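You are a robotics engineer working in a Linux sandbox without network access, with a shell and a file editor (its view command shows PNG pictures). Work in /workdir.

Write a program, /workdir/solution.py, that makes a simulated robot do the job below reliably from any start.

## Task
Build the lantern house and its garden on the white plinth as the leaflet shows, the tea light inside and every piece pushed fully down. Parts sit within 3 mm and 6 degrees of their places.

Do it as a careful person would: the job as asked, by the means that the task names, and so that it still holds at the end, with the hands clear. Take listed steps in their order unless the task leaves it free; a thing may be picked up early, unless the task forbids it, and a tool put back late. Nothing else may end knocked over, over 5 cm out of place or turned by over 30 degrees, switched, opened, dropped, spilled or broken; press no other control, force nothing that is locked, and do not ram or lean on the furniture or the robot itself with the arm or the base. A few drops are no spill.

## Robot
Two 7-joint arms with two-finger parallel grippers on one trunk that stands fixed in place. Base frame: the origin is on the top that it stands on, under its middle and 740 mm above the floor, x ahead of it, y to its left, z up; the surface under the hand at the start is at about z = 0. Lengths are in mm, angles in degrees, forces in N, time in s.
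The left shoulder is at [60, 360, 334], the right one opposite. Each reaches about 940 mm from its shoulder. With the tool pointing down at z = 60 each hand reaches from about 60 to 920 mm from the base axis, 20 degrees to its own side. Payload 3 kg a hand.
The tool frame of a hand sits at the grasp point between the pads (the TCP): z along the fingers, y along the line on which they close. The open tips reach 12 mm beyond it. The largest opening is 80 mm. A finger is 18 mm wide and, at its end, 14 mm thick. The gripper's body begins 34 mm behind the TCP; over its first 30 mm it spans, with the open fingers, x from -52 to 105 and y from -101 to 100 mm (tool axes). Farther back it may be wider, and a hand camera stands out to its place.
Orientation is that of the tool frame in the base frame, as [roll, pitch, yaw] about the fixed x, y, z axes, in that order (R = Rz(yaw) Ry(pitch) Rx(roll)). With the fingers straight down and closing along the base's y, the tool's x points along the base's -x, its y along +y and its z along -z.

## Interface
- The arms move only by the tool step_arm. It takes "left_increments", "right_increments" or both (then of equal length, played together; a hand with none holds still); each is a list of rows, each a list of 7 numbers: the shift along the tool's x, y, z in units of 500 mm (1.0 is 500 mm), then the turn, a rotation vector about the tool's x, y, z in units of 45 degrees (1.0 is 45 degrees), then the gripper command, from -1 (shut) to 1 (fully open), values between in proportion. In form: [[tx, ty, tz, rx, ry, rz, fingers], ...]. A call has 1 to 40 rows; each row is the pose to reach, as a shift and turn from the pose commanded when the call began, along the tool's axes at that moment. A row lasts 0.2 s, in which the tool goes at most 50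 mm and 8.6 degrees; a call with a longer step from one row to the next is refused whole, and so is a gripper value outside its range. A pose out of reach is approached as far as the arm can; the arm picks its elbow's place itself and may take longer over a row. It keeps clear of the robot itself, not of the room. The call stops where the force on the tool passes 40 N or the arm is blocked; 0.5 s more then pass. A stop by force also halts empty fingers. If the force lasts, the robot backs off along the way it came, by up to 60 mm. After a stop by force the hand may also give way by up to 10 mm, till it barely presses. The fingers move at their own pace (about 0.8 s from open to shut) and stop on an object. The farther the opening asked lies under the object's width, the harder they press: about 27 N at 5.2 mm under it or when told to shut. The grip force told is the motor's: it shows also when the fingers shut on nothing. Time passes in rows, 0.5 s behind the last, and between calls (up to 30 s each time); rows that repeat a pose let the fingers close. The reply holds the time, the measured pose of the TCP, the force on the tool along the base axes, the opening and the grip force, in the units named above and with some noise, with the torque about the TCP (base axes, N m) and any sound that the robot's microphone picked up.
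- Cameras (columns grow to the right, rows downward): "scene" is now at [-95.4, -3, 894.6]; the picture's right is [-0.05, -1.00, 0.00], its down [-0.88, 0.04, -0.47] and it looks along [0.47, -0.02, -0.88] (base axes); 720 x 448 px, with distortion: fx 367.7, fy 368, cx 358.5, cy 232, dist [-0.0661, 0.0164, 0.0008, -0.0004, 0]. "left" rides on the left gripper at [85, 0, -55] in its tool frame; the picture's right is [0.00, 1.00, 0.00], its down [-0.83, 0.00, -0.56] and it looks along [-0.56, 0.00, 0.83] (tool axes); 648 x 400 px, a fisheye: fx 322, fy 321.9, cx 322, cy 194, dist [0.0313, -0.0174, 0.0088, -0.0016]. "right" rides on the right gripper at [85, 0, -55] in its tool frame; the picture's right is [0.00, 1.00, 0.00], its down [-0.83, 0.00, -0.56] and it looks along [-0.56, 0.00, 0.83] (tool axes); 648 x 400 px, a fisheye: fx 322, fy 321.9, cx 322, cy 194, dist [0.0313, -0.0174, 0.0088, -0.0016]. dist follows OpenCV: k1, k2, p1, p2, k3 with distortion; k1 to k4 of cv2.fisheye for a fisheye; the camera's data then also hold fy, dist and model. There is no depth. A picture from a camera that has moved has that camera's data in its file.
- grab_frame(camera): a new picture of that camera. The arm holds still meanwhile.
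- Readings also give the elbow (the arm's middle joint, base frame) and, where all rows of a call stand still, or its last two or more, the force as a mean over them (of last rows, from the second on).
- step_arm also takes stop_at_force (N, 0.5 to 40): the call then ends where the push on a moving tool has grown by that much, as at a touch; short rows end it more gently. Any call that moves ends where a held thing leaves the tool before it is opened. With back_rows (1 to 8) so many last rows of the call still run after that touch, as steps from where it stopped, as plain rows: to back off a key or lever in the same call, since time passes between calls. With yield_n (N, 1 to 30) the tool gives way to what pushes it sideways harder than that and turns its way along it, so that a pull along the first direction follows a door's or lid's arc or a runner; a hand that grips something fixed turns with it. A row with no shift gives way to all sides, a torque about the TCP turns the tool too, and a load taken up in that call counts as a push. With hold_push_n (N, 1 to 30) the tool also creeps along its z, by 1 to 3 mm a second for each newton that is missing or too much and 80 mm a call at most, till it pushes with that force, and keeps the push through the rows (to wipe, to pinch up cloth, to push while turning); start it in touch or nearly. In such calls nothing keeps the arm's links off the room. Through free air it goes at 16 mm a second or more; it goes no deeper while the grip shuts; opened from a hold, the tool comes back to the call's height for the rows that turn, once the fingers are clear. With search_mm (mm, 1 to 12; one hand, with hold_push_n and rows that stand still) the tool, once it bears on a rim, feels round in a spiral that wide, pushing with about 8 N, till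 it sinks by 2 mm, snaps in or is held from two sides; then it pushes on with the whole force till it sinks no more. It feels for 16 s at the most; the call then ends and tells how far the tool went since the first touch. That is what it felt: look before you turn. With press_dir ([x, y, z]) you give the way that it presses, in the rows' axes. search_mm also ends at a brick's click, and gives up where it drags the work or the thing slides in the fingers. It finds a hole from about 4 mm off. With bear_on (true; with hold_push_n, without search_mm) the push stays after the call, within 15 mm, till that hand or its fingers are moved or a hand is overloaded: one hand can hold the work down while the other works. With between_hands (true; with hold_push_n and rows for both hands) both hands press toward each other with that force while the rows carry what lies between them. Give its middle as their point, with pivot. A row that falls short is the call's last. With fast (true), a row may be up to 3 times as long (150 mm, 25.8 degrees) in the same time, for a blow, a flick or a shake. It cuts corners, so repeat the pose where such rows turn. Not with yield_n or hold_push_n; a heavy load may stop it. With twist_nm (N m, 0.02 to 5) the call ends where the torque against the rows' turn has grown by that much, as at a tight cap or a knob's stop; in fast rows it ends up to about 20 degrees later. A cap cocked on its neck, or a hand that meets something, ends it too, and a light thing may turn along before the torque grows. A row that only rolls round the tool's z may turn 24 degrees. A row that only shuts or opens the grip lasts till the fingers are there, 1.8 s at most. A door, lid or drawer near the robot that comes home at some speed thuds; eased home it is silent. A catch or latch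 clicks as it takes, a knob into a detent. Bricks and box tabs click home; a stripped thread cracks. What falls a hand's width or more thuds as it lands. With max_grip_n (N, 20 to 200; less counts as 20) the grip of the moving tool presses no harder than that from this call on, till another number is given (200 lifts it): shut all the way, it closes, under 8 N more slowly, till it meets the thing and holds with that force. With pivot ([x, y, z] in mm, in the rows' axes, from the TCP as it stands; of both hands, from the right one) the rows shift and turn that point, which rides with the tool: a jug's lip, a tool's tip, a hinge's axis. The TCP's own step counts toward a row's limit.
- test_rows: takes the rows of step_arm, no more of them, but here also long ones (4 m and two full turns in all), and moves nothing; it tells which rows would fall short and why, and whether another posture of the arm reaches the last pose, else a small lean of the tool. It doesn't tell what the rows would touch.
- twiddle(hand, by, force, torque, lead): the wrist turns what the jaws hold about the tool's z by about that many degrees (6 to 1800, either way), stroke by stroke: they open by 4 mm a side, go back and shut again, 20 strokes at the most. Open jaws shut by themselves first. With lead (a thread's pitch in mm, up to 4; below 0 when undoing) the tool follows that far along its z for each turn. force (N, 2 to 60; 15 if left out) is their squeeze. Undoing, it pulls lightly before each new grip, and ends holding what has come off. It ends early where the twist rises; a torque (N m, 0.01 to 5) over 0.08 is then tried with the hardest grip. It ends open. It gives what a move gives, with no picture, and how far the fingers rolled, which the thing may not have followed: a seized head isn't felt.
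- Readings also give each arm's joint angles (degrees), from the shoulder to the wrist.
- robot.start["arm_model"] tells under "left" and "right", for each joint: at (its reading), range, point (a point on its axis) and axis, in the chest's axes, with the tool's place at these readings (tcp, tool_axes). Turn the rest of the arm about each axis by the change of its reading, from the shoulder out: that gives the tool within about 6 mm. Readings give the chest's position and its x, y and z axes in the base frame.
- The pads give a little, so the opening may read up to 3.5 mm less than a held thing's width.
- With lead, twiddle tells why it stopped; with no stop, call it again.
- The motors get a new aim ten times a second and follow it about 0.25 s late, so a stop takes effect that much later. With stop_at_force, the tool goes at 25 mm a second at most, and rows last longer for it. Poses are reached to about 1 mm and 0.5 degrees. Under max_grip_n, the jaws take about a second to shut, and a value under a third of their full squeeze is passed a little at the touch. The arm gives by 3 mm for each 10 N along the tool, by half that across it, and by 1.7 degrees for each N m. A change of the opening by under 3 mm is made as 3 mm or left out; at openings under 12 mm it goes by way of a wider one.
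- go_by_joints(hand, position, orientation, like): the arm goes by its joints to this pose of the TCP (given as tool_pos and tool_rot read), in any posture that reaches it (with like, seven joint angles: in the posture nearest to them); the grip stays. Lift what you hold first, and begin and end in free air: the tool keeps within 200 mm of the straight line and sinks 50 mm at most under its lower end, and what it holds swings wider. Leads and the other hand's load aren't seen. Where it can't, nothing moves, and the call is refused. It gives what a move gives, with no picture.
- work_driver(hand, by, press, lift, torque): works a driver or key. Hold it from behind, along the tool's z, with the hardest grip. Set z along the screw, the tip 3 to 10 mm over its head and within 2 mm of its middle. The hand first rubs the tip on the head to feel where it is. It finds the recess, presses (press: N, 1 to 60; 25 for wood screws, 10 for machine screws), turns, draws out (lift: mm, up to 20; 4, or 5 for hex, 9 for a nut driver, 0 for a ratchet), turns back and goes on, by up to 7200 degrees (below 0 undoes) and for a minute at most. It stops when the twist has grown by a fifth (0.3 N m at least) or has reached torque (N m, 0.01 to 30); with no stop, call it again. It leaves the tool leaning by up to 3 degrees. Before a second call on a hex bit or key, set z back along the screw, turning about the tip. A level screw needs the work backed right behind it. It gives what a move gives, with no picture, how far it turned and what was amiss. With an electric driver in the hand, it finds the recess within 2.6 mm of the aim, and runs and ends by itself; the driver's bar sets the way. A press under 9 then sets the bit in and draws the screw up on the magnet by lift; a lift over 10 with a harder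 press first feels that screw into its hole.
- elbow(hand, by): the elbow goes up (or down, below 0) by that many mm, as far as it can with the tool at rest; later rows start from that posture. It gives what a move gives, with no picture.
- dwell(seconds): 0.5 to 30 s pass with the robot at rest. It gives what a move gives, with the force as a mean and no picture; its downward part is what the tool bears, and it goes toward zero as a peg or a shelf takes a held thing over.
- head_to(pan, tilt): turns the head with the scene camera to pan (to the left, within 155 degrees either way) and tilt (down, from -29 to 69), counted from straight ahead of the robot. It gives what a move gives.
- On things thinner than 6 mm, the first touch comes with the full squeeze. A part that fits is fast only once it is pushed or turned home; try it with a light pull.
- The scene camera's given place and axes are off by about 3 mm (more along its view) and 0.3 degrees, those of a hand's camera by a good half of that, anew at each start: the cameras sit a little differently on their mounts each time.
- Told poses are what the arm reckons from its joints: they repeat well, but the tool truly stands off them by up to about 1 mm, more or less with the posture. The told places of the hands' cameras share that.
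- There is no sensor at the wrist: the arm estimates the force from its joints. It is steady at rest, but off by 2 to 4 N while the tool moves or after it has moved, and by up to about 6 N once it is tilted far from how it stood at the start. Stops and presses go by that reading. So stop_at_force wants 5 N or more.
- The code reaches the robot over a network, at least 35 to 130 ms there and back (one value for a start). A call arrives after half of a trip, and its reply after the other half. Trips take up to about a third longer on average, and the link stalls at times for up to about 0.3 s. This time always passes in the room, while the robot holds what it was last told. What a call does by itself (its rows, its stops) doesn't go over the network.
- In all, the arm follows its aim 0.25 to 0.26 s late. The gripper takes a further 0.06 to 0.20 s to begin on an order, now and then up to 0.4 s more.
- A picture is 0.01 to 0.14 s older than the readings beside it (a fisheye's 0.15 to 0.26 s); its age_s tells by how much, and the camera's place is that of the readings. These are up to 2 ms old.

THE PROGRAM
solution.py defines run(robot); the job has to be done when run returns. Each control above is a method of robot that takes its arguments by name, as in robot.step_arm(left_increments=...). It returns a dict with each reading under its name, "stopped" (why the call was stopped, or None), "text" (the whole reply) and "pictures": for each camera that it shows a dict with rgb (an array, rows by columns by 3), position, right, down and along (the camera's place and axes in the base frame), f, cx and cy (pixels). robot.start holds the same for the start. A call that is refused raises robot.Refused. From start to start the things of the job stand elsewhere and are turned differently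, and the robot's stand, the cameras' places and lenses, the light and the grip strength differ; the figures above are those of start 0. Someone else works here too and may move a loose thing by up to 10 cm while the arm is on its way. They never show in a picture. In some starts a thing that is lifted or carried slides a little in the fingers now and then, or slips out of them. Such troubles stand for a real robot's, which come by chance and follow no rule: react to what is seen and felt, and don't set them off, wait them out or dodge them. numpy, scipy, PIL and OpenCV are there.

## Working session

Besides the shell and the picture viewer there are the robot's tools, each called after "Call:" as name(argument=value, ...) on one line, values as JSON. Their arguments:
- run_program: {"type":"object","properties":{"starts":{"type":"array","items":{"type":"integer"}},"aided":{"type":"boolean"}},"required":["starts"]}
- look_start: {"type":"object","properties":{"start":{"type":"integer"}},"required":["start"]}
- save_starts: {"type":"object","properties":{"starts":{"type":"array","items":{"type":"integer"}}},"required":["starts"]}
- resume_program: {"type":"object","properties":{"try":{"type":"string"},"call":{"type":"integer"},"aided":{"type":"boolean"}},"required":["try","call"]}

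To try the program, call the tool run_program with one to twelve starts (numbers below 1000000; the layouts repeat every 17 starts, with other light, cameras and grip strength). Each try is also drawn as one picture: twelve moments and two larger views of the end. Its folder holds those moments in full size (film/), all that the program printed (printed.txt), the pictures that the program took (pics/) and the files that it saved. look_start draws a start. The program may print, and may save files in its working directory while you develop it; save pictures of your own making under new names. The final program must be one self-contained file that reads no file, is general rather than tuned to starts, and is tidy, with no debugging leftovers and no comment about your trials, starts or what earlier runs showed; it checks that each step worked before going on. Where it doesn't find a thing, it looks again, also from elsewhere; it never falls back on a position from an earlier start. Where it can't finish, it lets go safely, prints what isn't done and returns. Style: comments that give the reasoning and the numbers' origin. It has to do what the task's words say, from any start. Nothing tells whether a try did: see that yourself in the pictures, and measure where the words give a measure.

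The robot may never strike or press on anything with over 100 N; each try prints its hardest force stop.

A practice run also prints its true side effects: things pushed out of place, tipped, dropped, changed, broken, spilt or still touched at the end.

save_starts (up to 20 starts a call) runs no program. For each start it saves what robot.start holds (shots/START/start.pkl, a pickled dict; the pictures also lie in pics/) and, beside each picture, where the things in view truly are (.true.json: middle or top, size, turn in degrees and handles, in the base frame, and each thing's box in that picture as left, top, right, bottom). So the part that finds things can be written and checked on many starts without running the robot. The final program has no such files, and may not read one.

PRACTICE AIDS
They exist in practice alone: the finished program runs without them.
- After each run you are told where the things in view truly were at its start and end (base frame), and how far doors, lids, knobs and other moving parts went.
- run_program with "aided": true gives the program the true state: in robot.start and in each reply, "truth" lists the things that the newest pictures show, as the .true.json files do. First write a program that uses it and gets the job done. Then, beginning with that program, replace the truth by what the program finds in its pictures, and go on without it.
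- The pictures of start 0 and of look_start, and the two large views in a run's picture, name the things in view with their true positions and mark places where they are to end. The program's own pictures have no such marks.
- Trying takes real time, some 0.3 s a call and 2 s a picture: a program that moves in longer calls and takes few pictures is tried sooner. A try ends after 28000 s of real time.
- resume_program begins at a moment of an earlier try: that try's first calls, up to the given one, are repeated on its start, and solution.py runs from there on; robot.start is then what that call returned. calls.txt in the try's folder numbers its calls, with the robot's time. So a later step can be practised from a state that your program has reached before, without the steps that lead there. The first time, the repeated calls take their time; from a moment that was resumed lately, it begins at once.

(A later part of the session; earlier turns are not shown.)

Call:
run_program(starts=[1,2,4,6,7,9,10,14,15,16], aided=true)

```text
start 1: the program ran to its end; ended at 43 s after 34 calls; force stops 0; side effects: none; picture: runs/015_start1/film.png
truly, at the start (base frame, mm): house plinth middle [293.0, -21.0, 11.0], turned 1.0 degrees; battery tea light middle [218.0, 243.0, 24.0], turned 114.0 degrees; door gable middle [440.0, 245.0, 62.0], turned -90.0 degrees; window gable middle [505.0, 245.0, 62.0], turned -90.0 degrees; side wall middle [310.0, 245.0, 36.0], turned -90.0 degrees; dark fir half middle [375.0, 375.0, 47.0], turned -90.0 degrees; pale fir half middle [440.0, -385.0, 48.0], turned -90.0 degrees; picket fence middle [310.0, -385.0, 28.0], turned -90.0 degrees; side wall middle [375.0, 245.0, 36.0], turned -90.0 degrees; dark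 fir half middle [440.0, 375.0, 47.0], turned -90.0 degrees; pale fir half middle [500.0, -385.0, 48.0], turned -90.0 degrees; picket fence middle [370.0, -385.0, 28.0], turned -90.0 degrees; house roof middle [440.0, -260.0, 41.0], turned -90.0 degrees; brick chimney middle [551.0, -341.0, 12.0], turned -122.0 degrees; wooden snowman middle [334.0, -150.0, 13.0], turned -21.0 degrees; house leaflet middle [630.0, -5.0, 133.0], turned -90.0 degrees
truly, at the end (base frame, mm): house plinth middle [293.0, -21.0, 11.0], turned 1.0 degrees; battery tea light middle [218.0, 243.0, 24.0], turned 114.0 degrees; door gable middle [440.0, 245.0, 62.0], turned -90.0 degrees; window gable middle [505.0, 245.0, 62.0], turned -90.0 degrees; side wall middle [310.0, 245.0, 36.0], turned -90.0 degrees; dark fir half middle [375.0, 375.0, 47.0], turned -90.0 degrees; pale fir half middle [440.0, -385.0, 48.0], turned -90.0 degrees; picket fence middle [310.0, -385.0, 28.0], turned -90.0 degrees; side wall middle [375.0, 245.0, 36.0], turned -90.0 degrees; dark fir half middle [440.0, 375.0, 47.0], turned -90.0 degrees; pale fir half middle [500.0, -385.0, 48.0], turned -90.0 degrees; picket fence middle [370.0, -385.0, 28.0], turned -90.0 degrees; house roof middle [440.0, -260.0, 41.0], turned -90.0 degrees; brick chimney middle [551.0, -341.0, 12.0], turned -122.0 degrees; wooden snowman middle [334.0, -150.0, 13.0], turned -21.0 degrees; parts board middle [380.0, -310.0, 10.0], turned -90.0 degrees

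start 2: the program crashed; ended at 0 s after 1 calls; force stops 0; side effects: none; picture: runs/015_start2/film.png
truly, at the start (base frame, mm): house plinth middle [284.0, -58.0, 11.0], turned -15.0 degrees; battery tea light middle [200.0, 239.0, 27.0], turned 177.0 degrees; door gable middle [390.0, 195.0, 62.0], turned -90.0 degrees; window gable middle [455.0, 195.0, 62.0], turned -90.0 degrees; side wall middle [260.0, 195.0, 36.0], turned -90.0 degrees; dark fir half middle [325.0, 325.0, 47.0], turned -90.0 degrees; pale fir half middle [390.0, -435.0, 48.0], turned -90.0 degrees; picket fence middle [260.0, -435.0, 28.0], turned -90.0 degrees; side wall middle [325.0, 195.0, 36.0], turned -90.0 degrees; dark fir half middle [390.0, 325.0, 47.0], turned -90.0 degrees; pale fir half middle [450.0, -435.0, 48.0], turned -90.0 degrees; picket fence middle [320.0, -435.0, 28.0], turned -90.0 degrees; house roof middle [374.0, -287.0, 41.0], turned -72.0 degrees; brick chimney middle [255.0, -335.0, 30.0], turned -90.0 degrees; wooden snowman middle [291.0, -427.0, 42.0], turned 175.0 degrees; house leaflet middle [586.0, -55.0, 133.0], turned -91.0 degrees
truly, at the end (base frame, mm): house plinth middle [284.0, -58.0, 11.0], turned -15.0 degrees; battery tea light middle [200.0, 239.0, 27.0], turned 177.0 degrees; door gable middle [390.0, 195.0, 62.0], turned -90.0 degrees; window gable middle [455.0, 195.0, 62.0], turned -90.0 degrees; side wall middle [260.0, 195.0, 36.0], turned -90.0 degrees; dark fir half middle [325.0, 325.0, 47.0], turned -90.0 degrees; pale fir half middle [390.0, -435.0, 48.0], turned -90.0 degrees; picket fence middle [260.0, -435.0, 28.0], turned -90.0 degrees; side wall middle [325.0, 195.0, 36.0], turned -90.0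 degrees; dark fir half middle [390.0, 325.0, 47.0], turned -90.0 degrees; pale fir half middle [450.0, -435.0, 48.0], turned -90.0 degrees; picket fence middle [320.0, -435.0, 28.0], turned -90.0 degrees; house roof middle [374.0, -287.0, 41.0], turned -72.0 degrees; brick chimney middle [255.0, -335.0, 30.0], turned -90.0 degrees; wooden snowman middle [291.0, -427.0, 42.0], turned 175.0 degrees; house leaflet middle [586.0, -55.0, 133.0], turned -91.0 degrees
Traceback (most recent call last):
  File "solution.py", line 429, in run
    a.move(raised(a.tool, 370 - a.tool[2, 3])); park(a); show(a, 'park')
    ~~~~~~^^^^^^^^^^^^^^^^^^^^^^^^^^^^^^^^^^^^
  File "solution.py", line 244, in move
    self.check(goal, self.line(goal, pace))
                     ~~~~~~~~~^^^^^^^^^^^^
  File "solution.py", line 240, in line
    return self.follow([self.tool @ twist(step * (i + 1) / count) for i in range(count)], **options)
           ~~~~~~~~~~~^^^^^^^^^^^^^^^^^^^^^^^^^^^^^^^^^^^^^^^^^^^^^^^^^^^^^^^^^^^^^^^^^^^^^^^^^^^^^^
  File "solution.py", line 233, in follow
    return self.call(self.robot.step_arm, **{self.name + "_increments": rows}, **options)
           ~~~~~~~~~^^^^^^^^^^^^^^^^^^^^^^^^^^^^^^^^^^^^^^^^^^^^^^^^^^^^^^^^^^^^^^^^^^^^^
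  File "solution.py", line 222, in call
    reply = control(**arguments)
Refused: 1.0025 is not a number from -1 to 1

start 4: the program ran to its end; ended at 43 s after 33 calls; force stops 0; side effects: none; picture: runs/015_start4/film.png
truly, at the start (base frame, mm): house plinth middle [247.0, -53.0, 11.0], turned 179.0 degrees; battery tea light middle [167.0, 158.0, 24.0], turned -115.0 degrees; door gable middle [389.0, 194.0, 62.0], turned -90.0 degrees; window gable middle [454.0, 194.0, 62.0], turned -90.0 degrees; side wall middle [259.0, 193.0, 36.0], turned -90.0 degrees; dark fir half middle [323.0, 323.0, 47.0], turned -90.0 degrees; pale fir half middle [390.0, -435.0, 48.0], turned -90.0 degrees; picket fence middle [260.0, -435.0, 28.0], turned -90.0 degrees; side wall middle [324.0, 193.0, 36.0], turned -90.0 degrees; dark fir half middle [388.0, 324.0, 47.0], turned -90.0 degrees; pale fir half middle [450.0, -435.0, 48.0], turned -90.0 degrees; picket fence middle [320.0, -435.0, 28.0], turned -90.0 degrees; house roof middle [390.0, -310.0, 41.0], turned -90.0 degrees; brick chimney middle [506.0, -429.0, 12.0], turned 111.0 degrees; wooden snowman middle [283.0, -223.0, 34.0], turned -120.0 degrees; house leaflet middle [580.0, -55.0, 133.0], turned -90.0 degrees
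truly, at the end (base frame, mm): house plinth middle [247.0, -53.0, 11.0], turned 179.0 degrees; battery tea light middle [167.0, 158.0, 24.0], turned -115.0 degrees; door gable middle [389.0, 194.0, 62.0], turned -90.0 degrees; window gable middle [454.0, 194.0, 62.0], turned -90.0 degrees; side wall middle [259.0, 193.0, 36.0], turned -90.0 degrees; dark fir half middle [323.0, 323.0, 47.0], turned -90.0 degrees; pale fir half middle [390.0, -435.0, 48.0], turned -90.0 degrees; picket fence middle [260.0, -435.0, 28.0], turned -90.0 degrees; side wall middle [324.0, 193.0, 36.0], turned -90.0 degrees; dark fir half middle [388.0, 324.0, 47.0], turned -90.0 degrees; pale fir half middle [450.0, -435.0, 48.0], turned -90.0 degrees; picket fence middle [320.0, -435.0, 28.0], turned -90.0 degrees; house roof middle [390.0, -310.0, 41.0], turned -90.0 degrees; brick chimney middle [506.0, -429.0, 12.0], turned 111.0 degrees; wooden snowman middle [283.0, -223.0, 34.0], turned -120.0 degrees; parts board middle [330.0, -360.0, 10.0], turned -90.0 degrees

start 6: the program ran to its end; ended at 45 s after 34 calls; force stops 0; side effects: none; picture: runs/015_start6/film.png
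truly, at the start (base frame, mm): house plinth middle [287.0, 27.0, 11.0], turned -167.0 degrees; battery tea light middle [215.0, 376.0, 27.0], turned 19.0 degrees; door gable middle [390.0, 295.0, 62.0], turned -90.0 degrees; window gable middle [455.0, 295.0, 62.0], turned -90.0 degrees; side wall middle [260.0, 295.0, 36.0], turned -90.0 degrees; dark fir half middle [325.0, 425.0, 47.0], turned -90.0 degrees; pale fir half middle [423.0, -389.0, 48.0], turned -87.0 degrees; picket fence middle [294.0, -396.0, 28.0], turned -87.0 degrees; side wall middle [325.0, 295.0, 36.0], turned -90.0 degrees; dark fir half middle [390.0, 425.0, 47.0], turned -90.0 degrees; pale fir half middle [483.0, -386.0, 48.0], turned -87.0 degrees; picket fence middle [353.0, -393.0, 28.0], turned -87.0 degrees; house roof middle [417.0, -265.0, 41.0], turned -87.0 degrees; brick chimney middle [313.0, -317.0, 30.0], turned -33.0 degrees; wooden snowman middle [280.0, -232.0, 43.0], turned -87.0 degrees; house leaflet middle [580.0, 45.0, 133.0], turned -90.0 degrees
truly, at the end (base frame, mm): house plinth middle [287.0, 27.0, 11.0], turned -167.0 degrees; battery tea light middle [215.0, 376.0, 27.0], turned 19.0 degrees; door gable middle [390.0, 295.0, 62.0], turned -90.0 degrees; window gable middle [455.0, 295.0, 62.0], turned -90.0 degrees; side wall middle [260.0, 295.0, 36.0], turned -90.0 degrees; dark fir half middle [325.0, 425.0, 47.0], turned -90.0 degrees; pale fir half middle [423.0, -389.0, 48.0], turned -87.0 degrees; picket fence middle [294.0, -396.0, 28.0], turned -87.0 degrees; side wall middle [325.0, 295.0, 36.0], turned -90.0 degrees; dark fir half middle [390.0, 425.0, 47.0], turned -90.0 degrees; pale fir half middle [483.0, -386.0, 48.0], turned -87.0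 degrees; picket fence middle [353.0, -393.0, 28.0], turned -87.0 degrees; house roof middle [417.0, -265.0, 41.0], turned -87.0 degrees; brick chimney middle [313.0, -317.0, 30.0], turned -33.0 degrees; wooden snowman middle [280.0, -232.0, 43.0], turned -87.0 degrees; parts board middle [330.0, 350.0, 10.0], turned -90.0 degrees

start 7: the program ran to its end; ended at 44 s after 33 calls; force stops 0; side effects: none; picture: runs/015_start7/film.png
truly, at the start (base frame, mm): house plinth middle [277.0, -92.0, 11.0], turned 29.0 degrees; battery tea light middle [149.0, 199.0, 19.0], turned 12.0 degrees; door gable middle [474.0, 196.0, 62.0], turned -90.0 degrees; window gable middle [539.0, 196.0, 62.0], turned -90.0 degrees; side wall middle [344.0, 197.0, 36.0], turned -90.0 degrees; dark fir half middle [410.0, 327.0, 47.0], turned -90.0 degrees; pale fir half middle [440.0, -485.0, 48.0], turned -90.0 degrees; picket fence middle [310.0, -485.0, 28.0], turned -90.0 degrees; side wall middle [409.0, 197.0, 36.0], turned -90.0 degrees; dark fir half middle [475.0, 326.0, 47.0], turned -90.0 degrees; pale fir half middle [500.0, -485.0, 48.0], turned -90.0 degrees; picket fence middle [370.0, -485.0, 28.0], turned -90.0 degrees; house roof middle [449.0, -335.0, 41.0], turned -84.0 degrees; brick chimney middle [346.0, -422.0, 30.0], turned 117.0 degrees; wooden snowman middle [316.0, -276.0, 34.0], turned 126.0 degrees; parts board middle [380.0, -410.0, 10.0], turned -90.0 degrees
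truly, at the end (base frame, mm): house plinth middle [277.0, -92.0, 11.0], turned 29.0 degrees; battery tea light middle [149.0, 199.0, 19.0], turned 12.0 degrees; door gable middle [474.0, 196.0, 62.0], turned -90.0 degrees; window gable middle [539.0, 196.0, 62.0], turned -90.0 degrees; side wall middle [344.0, 197.0, 36.0], turned -90.0 degrees; dark fir half middle [410.0, 327.0, 47.0], turned -90.0 degrees; pale fir half middle [440.0, -485.0, 48.0], turned -90.0 degrees; picket fence middle [310.0, -485.0, 28.0], turned -90.0 degrees; side wall middle [409.0, 197.0, 36.0], turned -90.0 degrees; dark fir half middle [475.0, 326.0, 47.0], turned -90.0 degrees; pale fir half middle [500.0, -485.0, 48.0], turned -90.0 degrees; picket fence middle [370.0, -485.0, 28.0], turned -90.0 degrees; house roof middle [449.0, -335.0, 41.0], turned -84.0 degrees; brick chimney middle [346.0, -422.0, 30.0], turned 117.0 degrees; wooden snowman middle [316.0, -276.0, 34.0], turned 126.0 degrees; parts board middle [380.0, -410.0, 10.0], turned -90.0 degrees

start 9: the program ran to its end; ended at 44 s after 34 calls; force stops 0; side effects: none; picture: runs/015_start9/film.png
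truly, at the start (base frame, mm): house plinth middle [279.0, 101.0, 11.0], turned -145.0 degrees; door gable middle [436.0, 397.0, 62.0], turned -99.0 degrees; window gable middle [501.0, 388.0, 62.0], turned -99.0 degrees; side wall middle [308.0, 417.0, 36.0], turned -99.0 degrees; dark fir half middle [392.0, 536.0, 47.0], turned -99.0 degrees; pale fir half middle [440.0, -285.0, 48.0], turned -90.0 degrees; picket fence middle [310.0, -285.0, 28.0], turned -90.0 degrees; side wall middle [372.0, 407.0, 36.0], turned -99.0 degrees; dark fir half middle [456.0, 526.0, 47.0], turned -99.0 degrees; pale fir half middle [500.0, -285.0, 48.0], turned -90.0 degrees; picket fence middle [370.0, -285.0, 28.0], turned -90.0 degrees; house roof middle [440.0, -160.0, 41.0], turned -90.0 degrees; brick chimney middle [356.0, -216.0, 30.0], turned -147.0 degrees; wooden snowman middle [295.0, -213.0, 21.0], turned 177.0 degrees; house leaflet middle [630.0, 95.0, 133.0], turned -90.0 degrees; parts board middle [385.0, 461.0, 10.0], turned -99.0 degrees
truly, at the end (base frame, mm): house plinth middle [279.0, 101.0, 11.0], turned -145.0 degrees; battery tea light middle [245.0, 504.0, 27.0], turned -22.0 degrees; door gable middle [436.0, 397.0, 62.0], turned -99.0 degrees; window gable middle [501.0, 388.0, 62.0], turned -99.0 degrees; side wall middle [308.0, 417.0, 36.0], turned -99.0 degrees; dark fir half middle [392.0, 536.0, 47.0], turned -99.0 degrees; pale fir half middle [440.0, -285.0, 48.0], turned -90.0 degrees; picket fence middle [310.0, -285.0, 28.0], turned -90.0 degrees; side wall middle [372.0, 407.0, 36.0], turned -99.0 degrees; dark fir half middle [456.0, 526.0, 47.0], turned -99.0 degrees; pale fir half middle [500.0, -285.0, 48.0], turned -90.0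 degrees; picket fence middle [370.0, -285.0, 28.0], turned -90.0 degrees; house roof middle [440.0, -160.0, 41.0], turned -90.0 degrees; brick chimney middle [356.0, -216.0, 30.0], turned -147.0 degrees; wooden snowman middle [295.0, -213.0, 21.0], turned 177.0 degrees; parts board middle [385.0, 461.0, 10.0], turned -99.0 degrees

start 10: the program ran to its end; ended at 44 s after 31 calls; force stops 0; side effects: none; picture: runs/015_start10/film.png
truly, at the start (base frame, mm): house plinth middle [234.0, -104.0, 11.0], turned -86.0 degrees; battery tea light middle [167.0, 162.0, 24.0], turned 172.0 degrees; door gable middle [390.0, 145.0, 62.0], turned -90.0 degrees; window gable middle [455.0, 145.0, 62.0], turned -90.0 degrees; side wall middle [260.0, 145.0, 36.0], turned -90.0 degrees; dark fir half middle [325.0, 275.0, 47.0], turned -90.0 degrees; pale fir half middle [390.0, -485.0, 48.0], turned -90.0 degrees; picket fence middle [260.0, -485.0, 28.0], turned -90.0 degrees; side wall middle [325.0, 145.0, 36.0], turned -90.0 degrees; dark fir half middle [390.0, 275.0, 47.0], turned -90.0 degrees; pale fir half middle [450.0, -485.0, 48.0], turned -90.0 degrees; picket fence middle [320.0, -485.0, 28.0], turned -90.0 degrees; house roof middle [390.0, -360.0, 41.0], turned -90.0 degrees; brick chimney middle [505.0, -508.0, 12.0], turned -4.0 degrees; wooden snowman middle [301.0, -290.0, 42.0], turned 74.0 degrees; house leaflet middle [580.0, -105.0, 133.0], turned -90.0 degrees
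truly, at the end (base frame, mm): house plinth middle [234.0, -104.0, 11.0], turned -86.0 degrees; battery tea light middle [167.0, 162.0, 24.0], turned 172.0 degrees; door gable middle [390.0, 145.0, 62.0], turned -90.0 degrees; window gable middle [455.0, 145.0, 62.0], turned -90.0 degrees; side wall middle [260.0, 145.0, 36.0], turned -90.0 degrees; dark fir half middle [325.0, 275.0, 47.0], turned -90.0 degrees; pale fir half middle [390.0, -485.0, 48.0], turned -90.0 degrees; picket fence middle [260.0, -485.0, 28.0], turned -90.0 degrees; side wall middle [325.0, 145.0, 36.0], turned -90.0 degrees; dark fir half middle [390.0, 275.0, 47.0], turned -90.0 degrees; pale fir half middle [450.0, -485.0, 48.0], turned -90.0 degrees; picket fence middle [320.0, -485.0, 28.0], turned -90.0 degrees; house roof middle [390.0, -360.0, 41.0], turned -90.0 degrees; brick chimney middle [505.0, -508.0, 12.0], turned -4.0 degrees; wooden snowman middle [301.0, -290.0, 42.0], turned 74.0 degrees; parts board middle [330.0, -410.0, 10.0], turned -90.0 degrees

start 14: the program crashed; ended at 0 s after 1 calls; force stops 0; side effects: none; picture: runs/015_start14/film.png
truly, at the start (base frame, mm): house plinth middle [256.0, -65.0, 11.0], turned -16.0 degrees; battery tea light middle [152.0, 110.0, 19.0], turned 176.0 degrees; door gable middle [403.0, 257.0, 62.0], turned -90.0 degrees; window gable middle [468.0, 257.0, 62.0], turned -90.0 degrees; side wall middle [273.0, 258.0, 36.0], turned -90.0 degrees; dark fir half middle [339.0, 387.0, 47.0], turned -90.0 degrees; pale fir half middle [390.0, -435.0, 48.0], turned -90.0 degrees; picket fence middle [260.0, -435.0, 28.0], turned -90.0 degrees; side wall middle [338.0, 257.0, 36.0], turned -90.0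 degrees; dark fir half middle [404.0, 387.0, 47.0], turned -90.0 degrees; pale fir half middle [450.0, -435.0, 48.0], turned -90.0 degrees; picket fence middle [320.0, -435.0, 28.0], turned -90.0 degrees; house roof middle [390.0, -285.0, 41.0], turned 31.0 degrees; brick chimney middle [327.0, -513.0, 12.0], turned 91.0 degrees; wooden snowman middle [258.0, -338.0, 21.0], turned 6.0 degrees; house leaflet middle [588.0, -61.0, 133.0], turned -89.0 degrees
truly, at the end (base frame, mm): house plinth middle [256.0, -65.0, 11.0], turned -16.0 degrees; battery tea light middle [152.0, 110.0, 19.0], turned 176.0 degrees; door gable middle [403.0, 257.0, 62.0], turned -90.0 degrees; window gable middle [468.0, 257.0, 62.0], turned -90.0 degrees; side wall middle [273.0, 258.0, 36.0], turned -90.0 degrees; dark fir half middle [339.0, 387.0, 47.0], turned -90.0 degrees; pale fir half middle [390.0, -435.0, 48.0], turned -90.0 degrees; picket fence middle [260.0, -435.0, 28.0], turned -90.0 degrees; side wall middle [338.0, 257.0, 36.0], turned -90.0 degrees; dark fir half middle [404.0, 387.0, 47.0], turned -90.0 degrees; pale fir half middle [450.0, -435.0, 48.0], turned -90.0 degrees; picket fence middle [320.0, -435.0, 28.0], turned -90.0 degrees; house roof middle [390.0, -285.0, 41.0], turned 31.0 degrees; brick chimney middle [327.0, -513.0, 12.0], turned 91.0 degrees; wooden snowman middle [258.0, -338.0, 21.0], turned 6.0 degrees; house leaflet middle [588.0, -61.0, 133.0], turned -89.0 degrees
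Traceback (most recent call last):
  File "solution.py", line 429, in run
    a.move(raised(a.tool, 370 - a.tool[2, 3])); park(a); show(a, 'park')
    ~~~~~~^^^^^^^^^^^^^^^^^^^^^^^^^^^^^^^^^^^^
  File "solution.py", line 244, in move
    self.check(goal, self.line(goal, pace))
                     ~~~~~~~~~^^^^^^^^^^^^
  File "solution.py", line 240, in line
    return self.follow([self.tool @ twist(step * (i + 1) / count) for i in range(count)], **options)
           ~~~~~~~~~~~^^^^^^^^^^^^^^^^^^^^^^^^^^^^^^^^^^^^^^^^^^^^^^^^^^^^^^^^^^^^^^^^^^^^^^^^^^^^^^
  File "solution.py", line 233, in follow
    return self.call(self.robot.step_arm, **{self.name + "_increments": rows}, **options)
           ~~~~~~~~~^^^^^^^^^^^^^^^^^^^^^^^^^^^^^^^^^^^^^^^^^^^^^^^^^^^^^^^^^^^^^^^^^^^^^
  File "solution.py", line 222, in call
    reply = control(**arguments)
Refused: 1.0025 is not a number from -1 to 1

start 15: the program ran to its end; ended at 41 s after 33 calls; force stops 0; side effects: none; picture: runs/015_start15/film.png
truly, at the start (base frame, mm): house plinth middle [296.0, 82.0, 11.0], turned -88.0 degrees; battery tea light middle [193.0, 426.0, 27.0], turned -35.0 degrees; door gable middle [390.0, 345.0, 62.0], turned -90.0 degrees; window gable middle [455.0, 345.0, 62.0], turned -90.0 degrees; side wall middle [260.0, 345.0, 36.0], turned -90.0 degrees; dark fir half middle [325.0, 475.0, 47.0], turned -90.0 degrees; pale fir half middle [390.0, -285.0, 48.0], turned -90.0 degrees; picket fence middle [260.0, -285.0, 28.0], turned -90.0 degrees; side wall middle [325.0, 345.0, 36.0], turned -90.0 degrees; dark fir half middle [390.0, 475.0, 47.0], turned -90.0 degrees; pale fir half middle [450.0, -285.0, 48.0], turned -90.0 degrees; picket fence middle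 [320.0, -285.0, 28.0], turned -90.0 degrees; house roof middle [390.0, -160.0, 41.0], turned -90.0 degrees; brick chimney middle [274.0, -198.0, 30.0], turned -114.0 degrees; wooden snowman middle [255.0, -120.0, 43.0], turned -90.0 degrees; house leaflet middle [580.0, 95.0, 133.0], turned -90.0 degrees
truly, at the end (base frame, mm): house plinth middle [296.0, 82.0, 11.0], turned -88.0 degrees; battery tea light middle [193.0, 426.0, 27.0], turned -35.0 degrees; door gable middle [390.0, 345.0, 62.0], turned -90.0 degrees; window gable middle [455.0, 345.0, 62.0], turned -90.0 degrees; side wall middle [260.0, 345.0, 36.0], turned -90.0 degrees; dark fir half middle [325.0, 475.0, 47.0], turned -90.0 degrees; pale fir half middle [390.0, -285.0, 48.0], turned -90.0 degrees; picket fence middle [260.0, -285.0, 28.0], turned -90.0 degrees; side wall middle [325.0, 345.0, 36.0], turned -90.0 degrees; dark fir half middle [390.0, 475.0, 47.0], turned -90.0 degrees; pale fir half middle [450.0, -285.0, 48.0], turned -90.0 degrees; picket fence middle [320.0, -285.0, 28.0], turned -90.0 degrees; house roof middle [390.0, -160.0, 41.0], turned -90.0 degrees; brick chimney middle [274.0, -198.0, 30.0], turned -114.0 degrees; wooden snowman middle [255.0, -120.0, 43.0], turned -90.0 degrees; parts board middle [330.0, 400.0, 10.0], turned -90.0 degrees

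start 16: the program ran to its end; ended at 49 s after 34 calls; force stops 0; side effects: none; picture: runs/015_start16/film.png
truly, at the start (base frame, mm): house plinth middle [263.0, 27.0, 11.0], turned 15.0 degrees; battery tea light middle [215.0, 238.0, 23.0], turned 129.0 degrees; door gable middle [440.0, 245.0, 62.0], turned -90.0 degrees; window gable middle [505.0, 245.0, 62.0], turned -90.0 degrees; side wall middle [310.0, 245.0, 36.0], turned -90.0 degrees; dark fir half middle [375.0, 375.0, 47.0], turned -90.0 degrees; pale fir half middle [440.0, -385.0, 48.0], turned -90.0 degrees; picket fence middle [310.0, -385.0, 28.0], turned -90.0 degrees; side wall middle [375.0, 245.0, 36.0], turned -90.0 degrees; dark fir half middle [440.0, 375.0, 47.0], turned -90.0 degrees; pale fir half middle [500.0, -385.0, 48.0], turned -90.0 degrees; picket fence middle [370.0, -385.0, 28.0], turned -90.0 degrees; house roof middle [449.0, -241.0, 41.0], turned -104.0 degrees; brick chimney middle [334.0, -464.0, 12.0], turned -93.0 degrees; wooden snowman middle [500.0, -505.0, 13.0], turned 180.0 degrees; house leaflet middle [630.0, -5.0, 133.0], turned -90.0 degrees
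truly, at the end (base frame, mm): house plinth middle [263.0, 27.0, 11.0], turned 15.0 degrees; battery tea light middle [215.0, 238.0, 23.0], turned 129.0 degrees; door gable middle [440.0, 245.0, 62.0], turned -90.0 degrees; window gable middle [505.0, 245.0, 62.0], turned -90.0 degrees; side wall middle [310.0, 245.0, 36.0], turned -90.0 degrees; dark fir half middle [375.0, 375.0, 47.0], turned -90.0 degrees; pale fir half middle [440.0, -385.0, 48.0], turned -90.0 degrees; picket fence middle [310.0, -385.0, 28.0], turned -90.0 degrees; side wall middle [375.0, 245.0, 36.0], turned -90.0 degrees; dark fir half middle [440.0, 375.0, 47.0], turned -90.0 degrees; pale fir half middle [500.0, -385.0, 48.0], turned -90.0 degrees; picket fence middle [370.0, -385.0, 28.0], turned -90.0 degrees; house roof middle [449.0, -241.0, 41.0], turned -104.0 degrees; brick chimney middle [334.0, -464.0, 12.0], turned -93.0 degrees; wooden snowman middle [500.0, -505.0, 13.0], turned 180.0 degrees; parts board middle [380.0, -310.0, 10.0], turned -90.0 degrees
```

```bash
cd /workdir; grep -c . runs/01[5-9]*/log.txt runs/02*/log.txt | tr '\n' ' '; grep -E "NONE|REFUSED" runs/01[5-9]*/log.txt runs/02*/log.txt | cut -c1-250; sed -E 's/ f \[[^]]*\]//; s/ +/ /g' runs/015*/log.txt | head -8
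```

```text
runs/015_start1/log.txt:14 runs/015_start10/log.txt:14 runs/015_start14/log.txt:0 runs/015_start15/log.txt:14 runs/015_start16/log.txt:14 runs/015_start2/log.txt:0 runs/015_start4/log.txt:14 runs/015_start6/log.txt:14 runs/015_start7/log.txt:14 runs/015_start9/log.txt:14 runs/015_start10/log.txt:NONE r4
park l t 2.8 p [329.6 560.2 369.7] w 80.0 q [-28 -41 -8 150 -5 70 3] []
park r t 6.2 p [ 329.6 -560.6 369.8] w 80.0 q [-35 -40 -1 150 -1 70 -1] []
l0 0.2 0 l t 9.0 p [381.2 480.1 284.7] w 80.0 q [-16 -14 -4 139 -1 84 -24] []
l1 0.2 45 l t 11.3 p [389.4 303.9 263.9] w 80.0 q [ 3 2 14 129 -11 101 -30] []
l2 0.3 45 l t 14.2 p [348.1 140.8 262.2] w 80.0 q [ 18 1 28 129 -17 95 18] []
l3 0.5 0 l t 16.2 p [285.8 4.7 182.5] w 80.0 q [ 46 -3 6 147 28 46 27] []
l4 1.1 90 l t 18.6 p [293. 41.7 159.8] w 80.0 q [ 56 -8 -2 158 2 27 -39] []
l5 0.5 170 l t 20.9 p [326.7 -27.7 164.6] w 80.0 q [ 57 4 0 142 -16 36 -101] []grep: runs/02*/log.txt: No such file or directory
grep: runs/02*/log.txt: No such file or directory
```

```bash
cd /workdir; ls; ls dev; ls runs | tail -30; wc -l dev/*.py; cat dev/a_head.py
```

```text
dev
pics
runs
shots
solution.py
start0
a_head.py
base0.py
d_motion.py
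e1.py
e2.py
e3.py
e4.py
e5.py
e6.py
e7.py
e7b.py
e8.py
t1.py
vis.py
x_aid.py
002_start0
003_start0
004_start16
005_start5
006_start5
007_start5
008_start5
009_start8
010_start8
011_start8
012_start8
013_start8
014_start8
015_start1
015_start10
015_start14
015_start15
015_start16
015_start2
015_start4
015_start6
015_start7
015_start9
   82 dev/a_head.py
   51 dev/base0.py
  309 dev/d_motion.py
   10 dev/e1.py
   30 dev/e2.py
   35 dev/e3.py
   23 dev/e4.py
   62 dev/e5.py
   39 dev/e6.py
   12 dev/e7.py
    6 dev/e7b.py
   29 dev/e8.py
    9 dev/t1.py
   45 dev/vis.py
   29 dev/x_aid.py
  771 total
"""Builds the lantern house and its garden on the plinth, in the leaflet's order."""
import itertools

import cv2
import numpy as np
from scipy.spatial import cKDTree
from scipy.spatial.transform import Rotation


class Trouble(Exception):
    """A step did not work; the caller looks again and retries, or gives up."""


# ---------------------------------------------------------------------------
# Poses: 4 x 4 matrices, in mm and degrees
# ---------------------------------------------------------------------------

def pose(x=0.0, y=0.0, z=0.0, roll=0.0, pitch=0.0, yaw=0.0):
    result = np.eye(4)
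    result[:3, :3] = Rotation.from_euler("xyz", [roll, pitch, yaw], degrees=True).as_matrix()
    result[:3, 3] = x, y, z
    return result


def frame(origin, z_axis, x_towards):
    """The pose at origin with this z axis and its x as near to x_towards as can be."""
    result = np.eye(4)
    result[:3, 2] = unit(z_axis)
    result[:3, 1] = unit(np.cross(z_axis, x_towards))
    result[:3, 0] = np.cross(result[:3, 1], result[:3, 2])
    result[:3, 3] = origin
    return result


def twist(step):
    """The pose for a shift and a rotation vector (six numbers)."""
    result = np.eye(4)
    result[:3, :3] = Rotation.from_rotvec(step[3:], degrees=True).as_matrix()
    result[:3, 3] = step[:3]
    return result


def between(start, end):
    """The shift and rotation vector, in start's axes, that lead from start to end."""
    change = inverse(start) @ end
    return np.r_[change[:3, 3], Rotation.from_matrix(change[:3, :3]).as_rotvec(degrees=True)]


def apart(start, end):
    """Distance and angle between two poses."""
    step = between(start, end)
    return norm(step[:3]), norm(step[3:])


def apply(transform, points):
    """Transforms points (n x 3) by one pose or by a stack of poses."""
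    return np.asarray(points) @ np.swapaxes(transform[..., :3, :3], -1, -2) + transform[..., None, :3, 3]


def spot(transform, point):
    return transform[:3, :3] @ point + transform[:3, 3]


def raised(transform, height):
    return pose(z=height) @ transform


def heading(transform):
    return np.degrees(np.arctan2(transform[1, 0], transform[0, 0]))


def lean(transform):
    """The angle between a pose's z axis and the vertical."""
    return np.degrees(np.arccos(np.clip(transform[2, 2], -1, 1)))


def unit(vectors):
    return vectors / (norm(vectors, axis=-1, keepdims=True) + 1e-12)


inverse, norm = np.linalg.inv, np.linalg.norm
DOWN = pose(pitch=180)  # the tool with its fingers straight down
```

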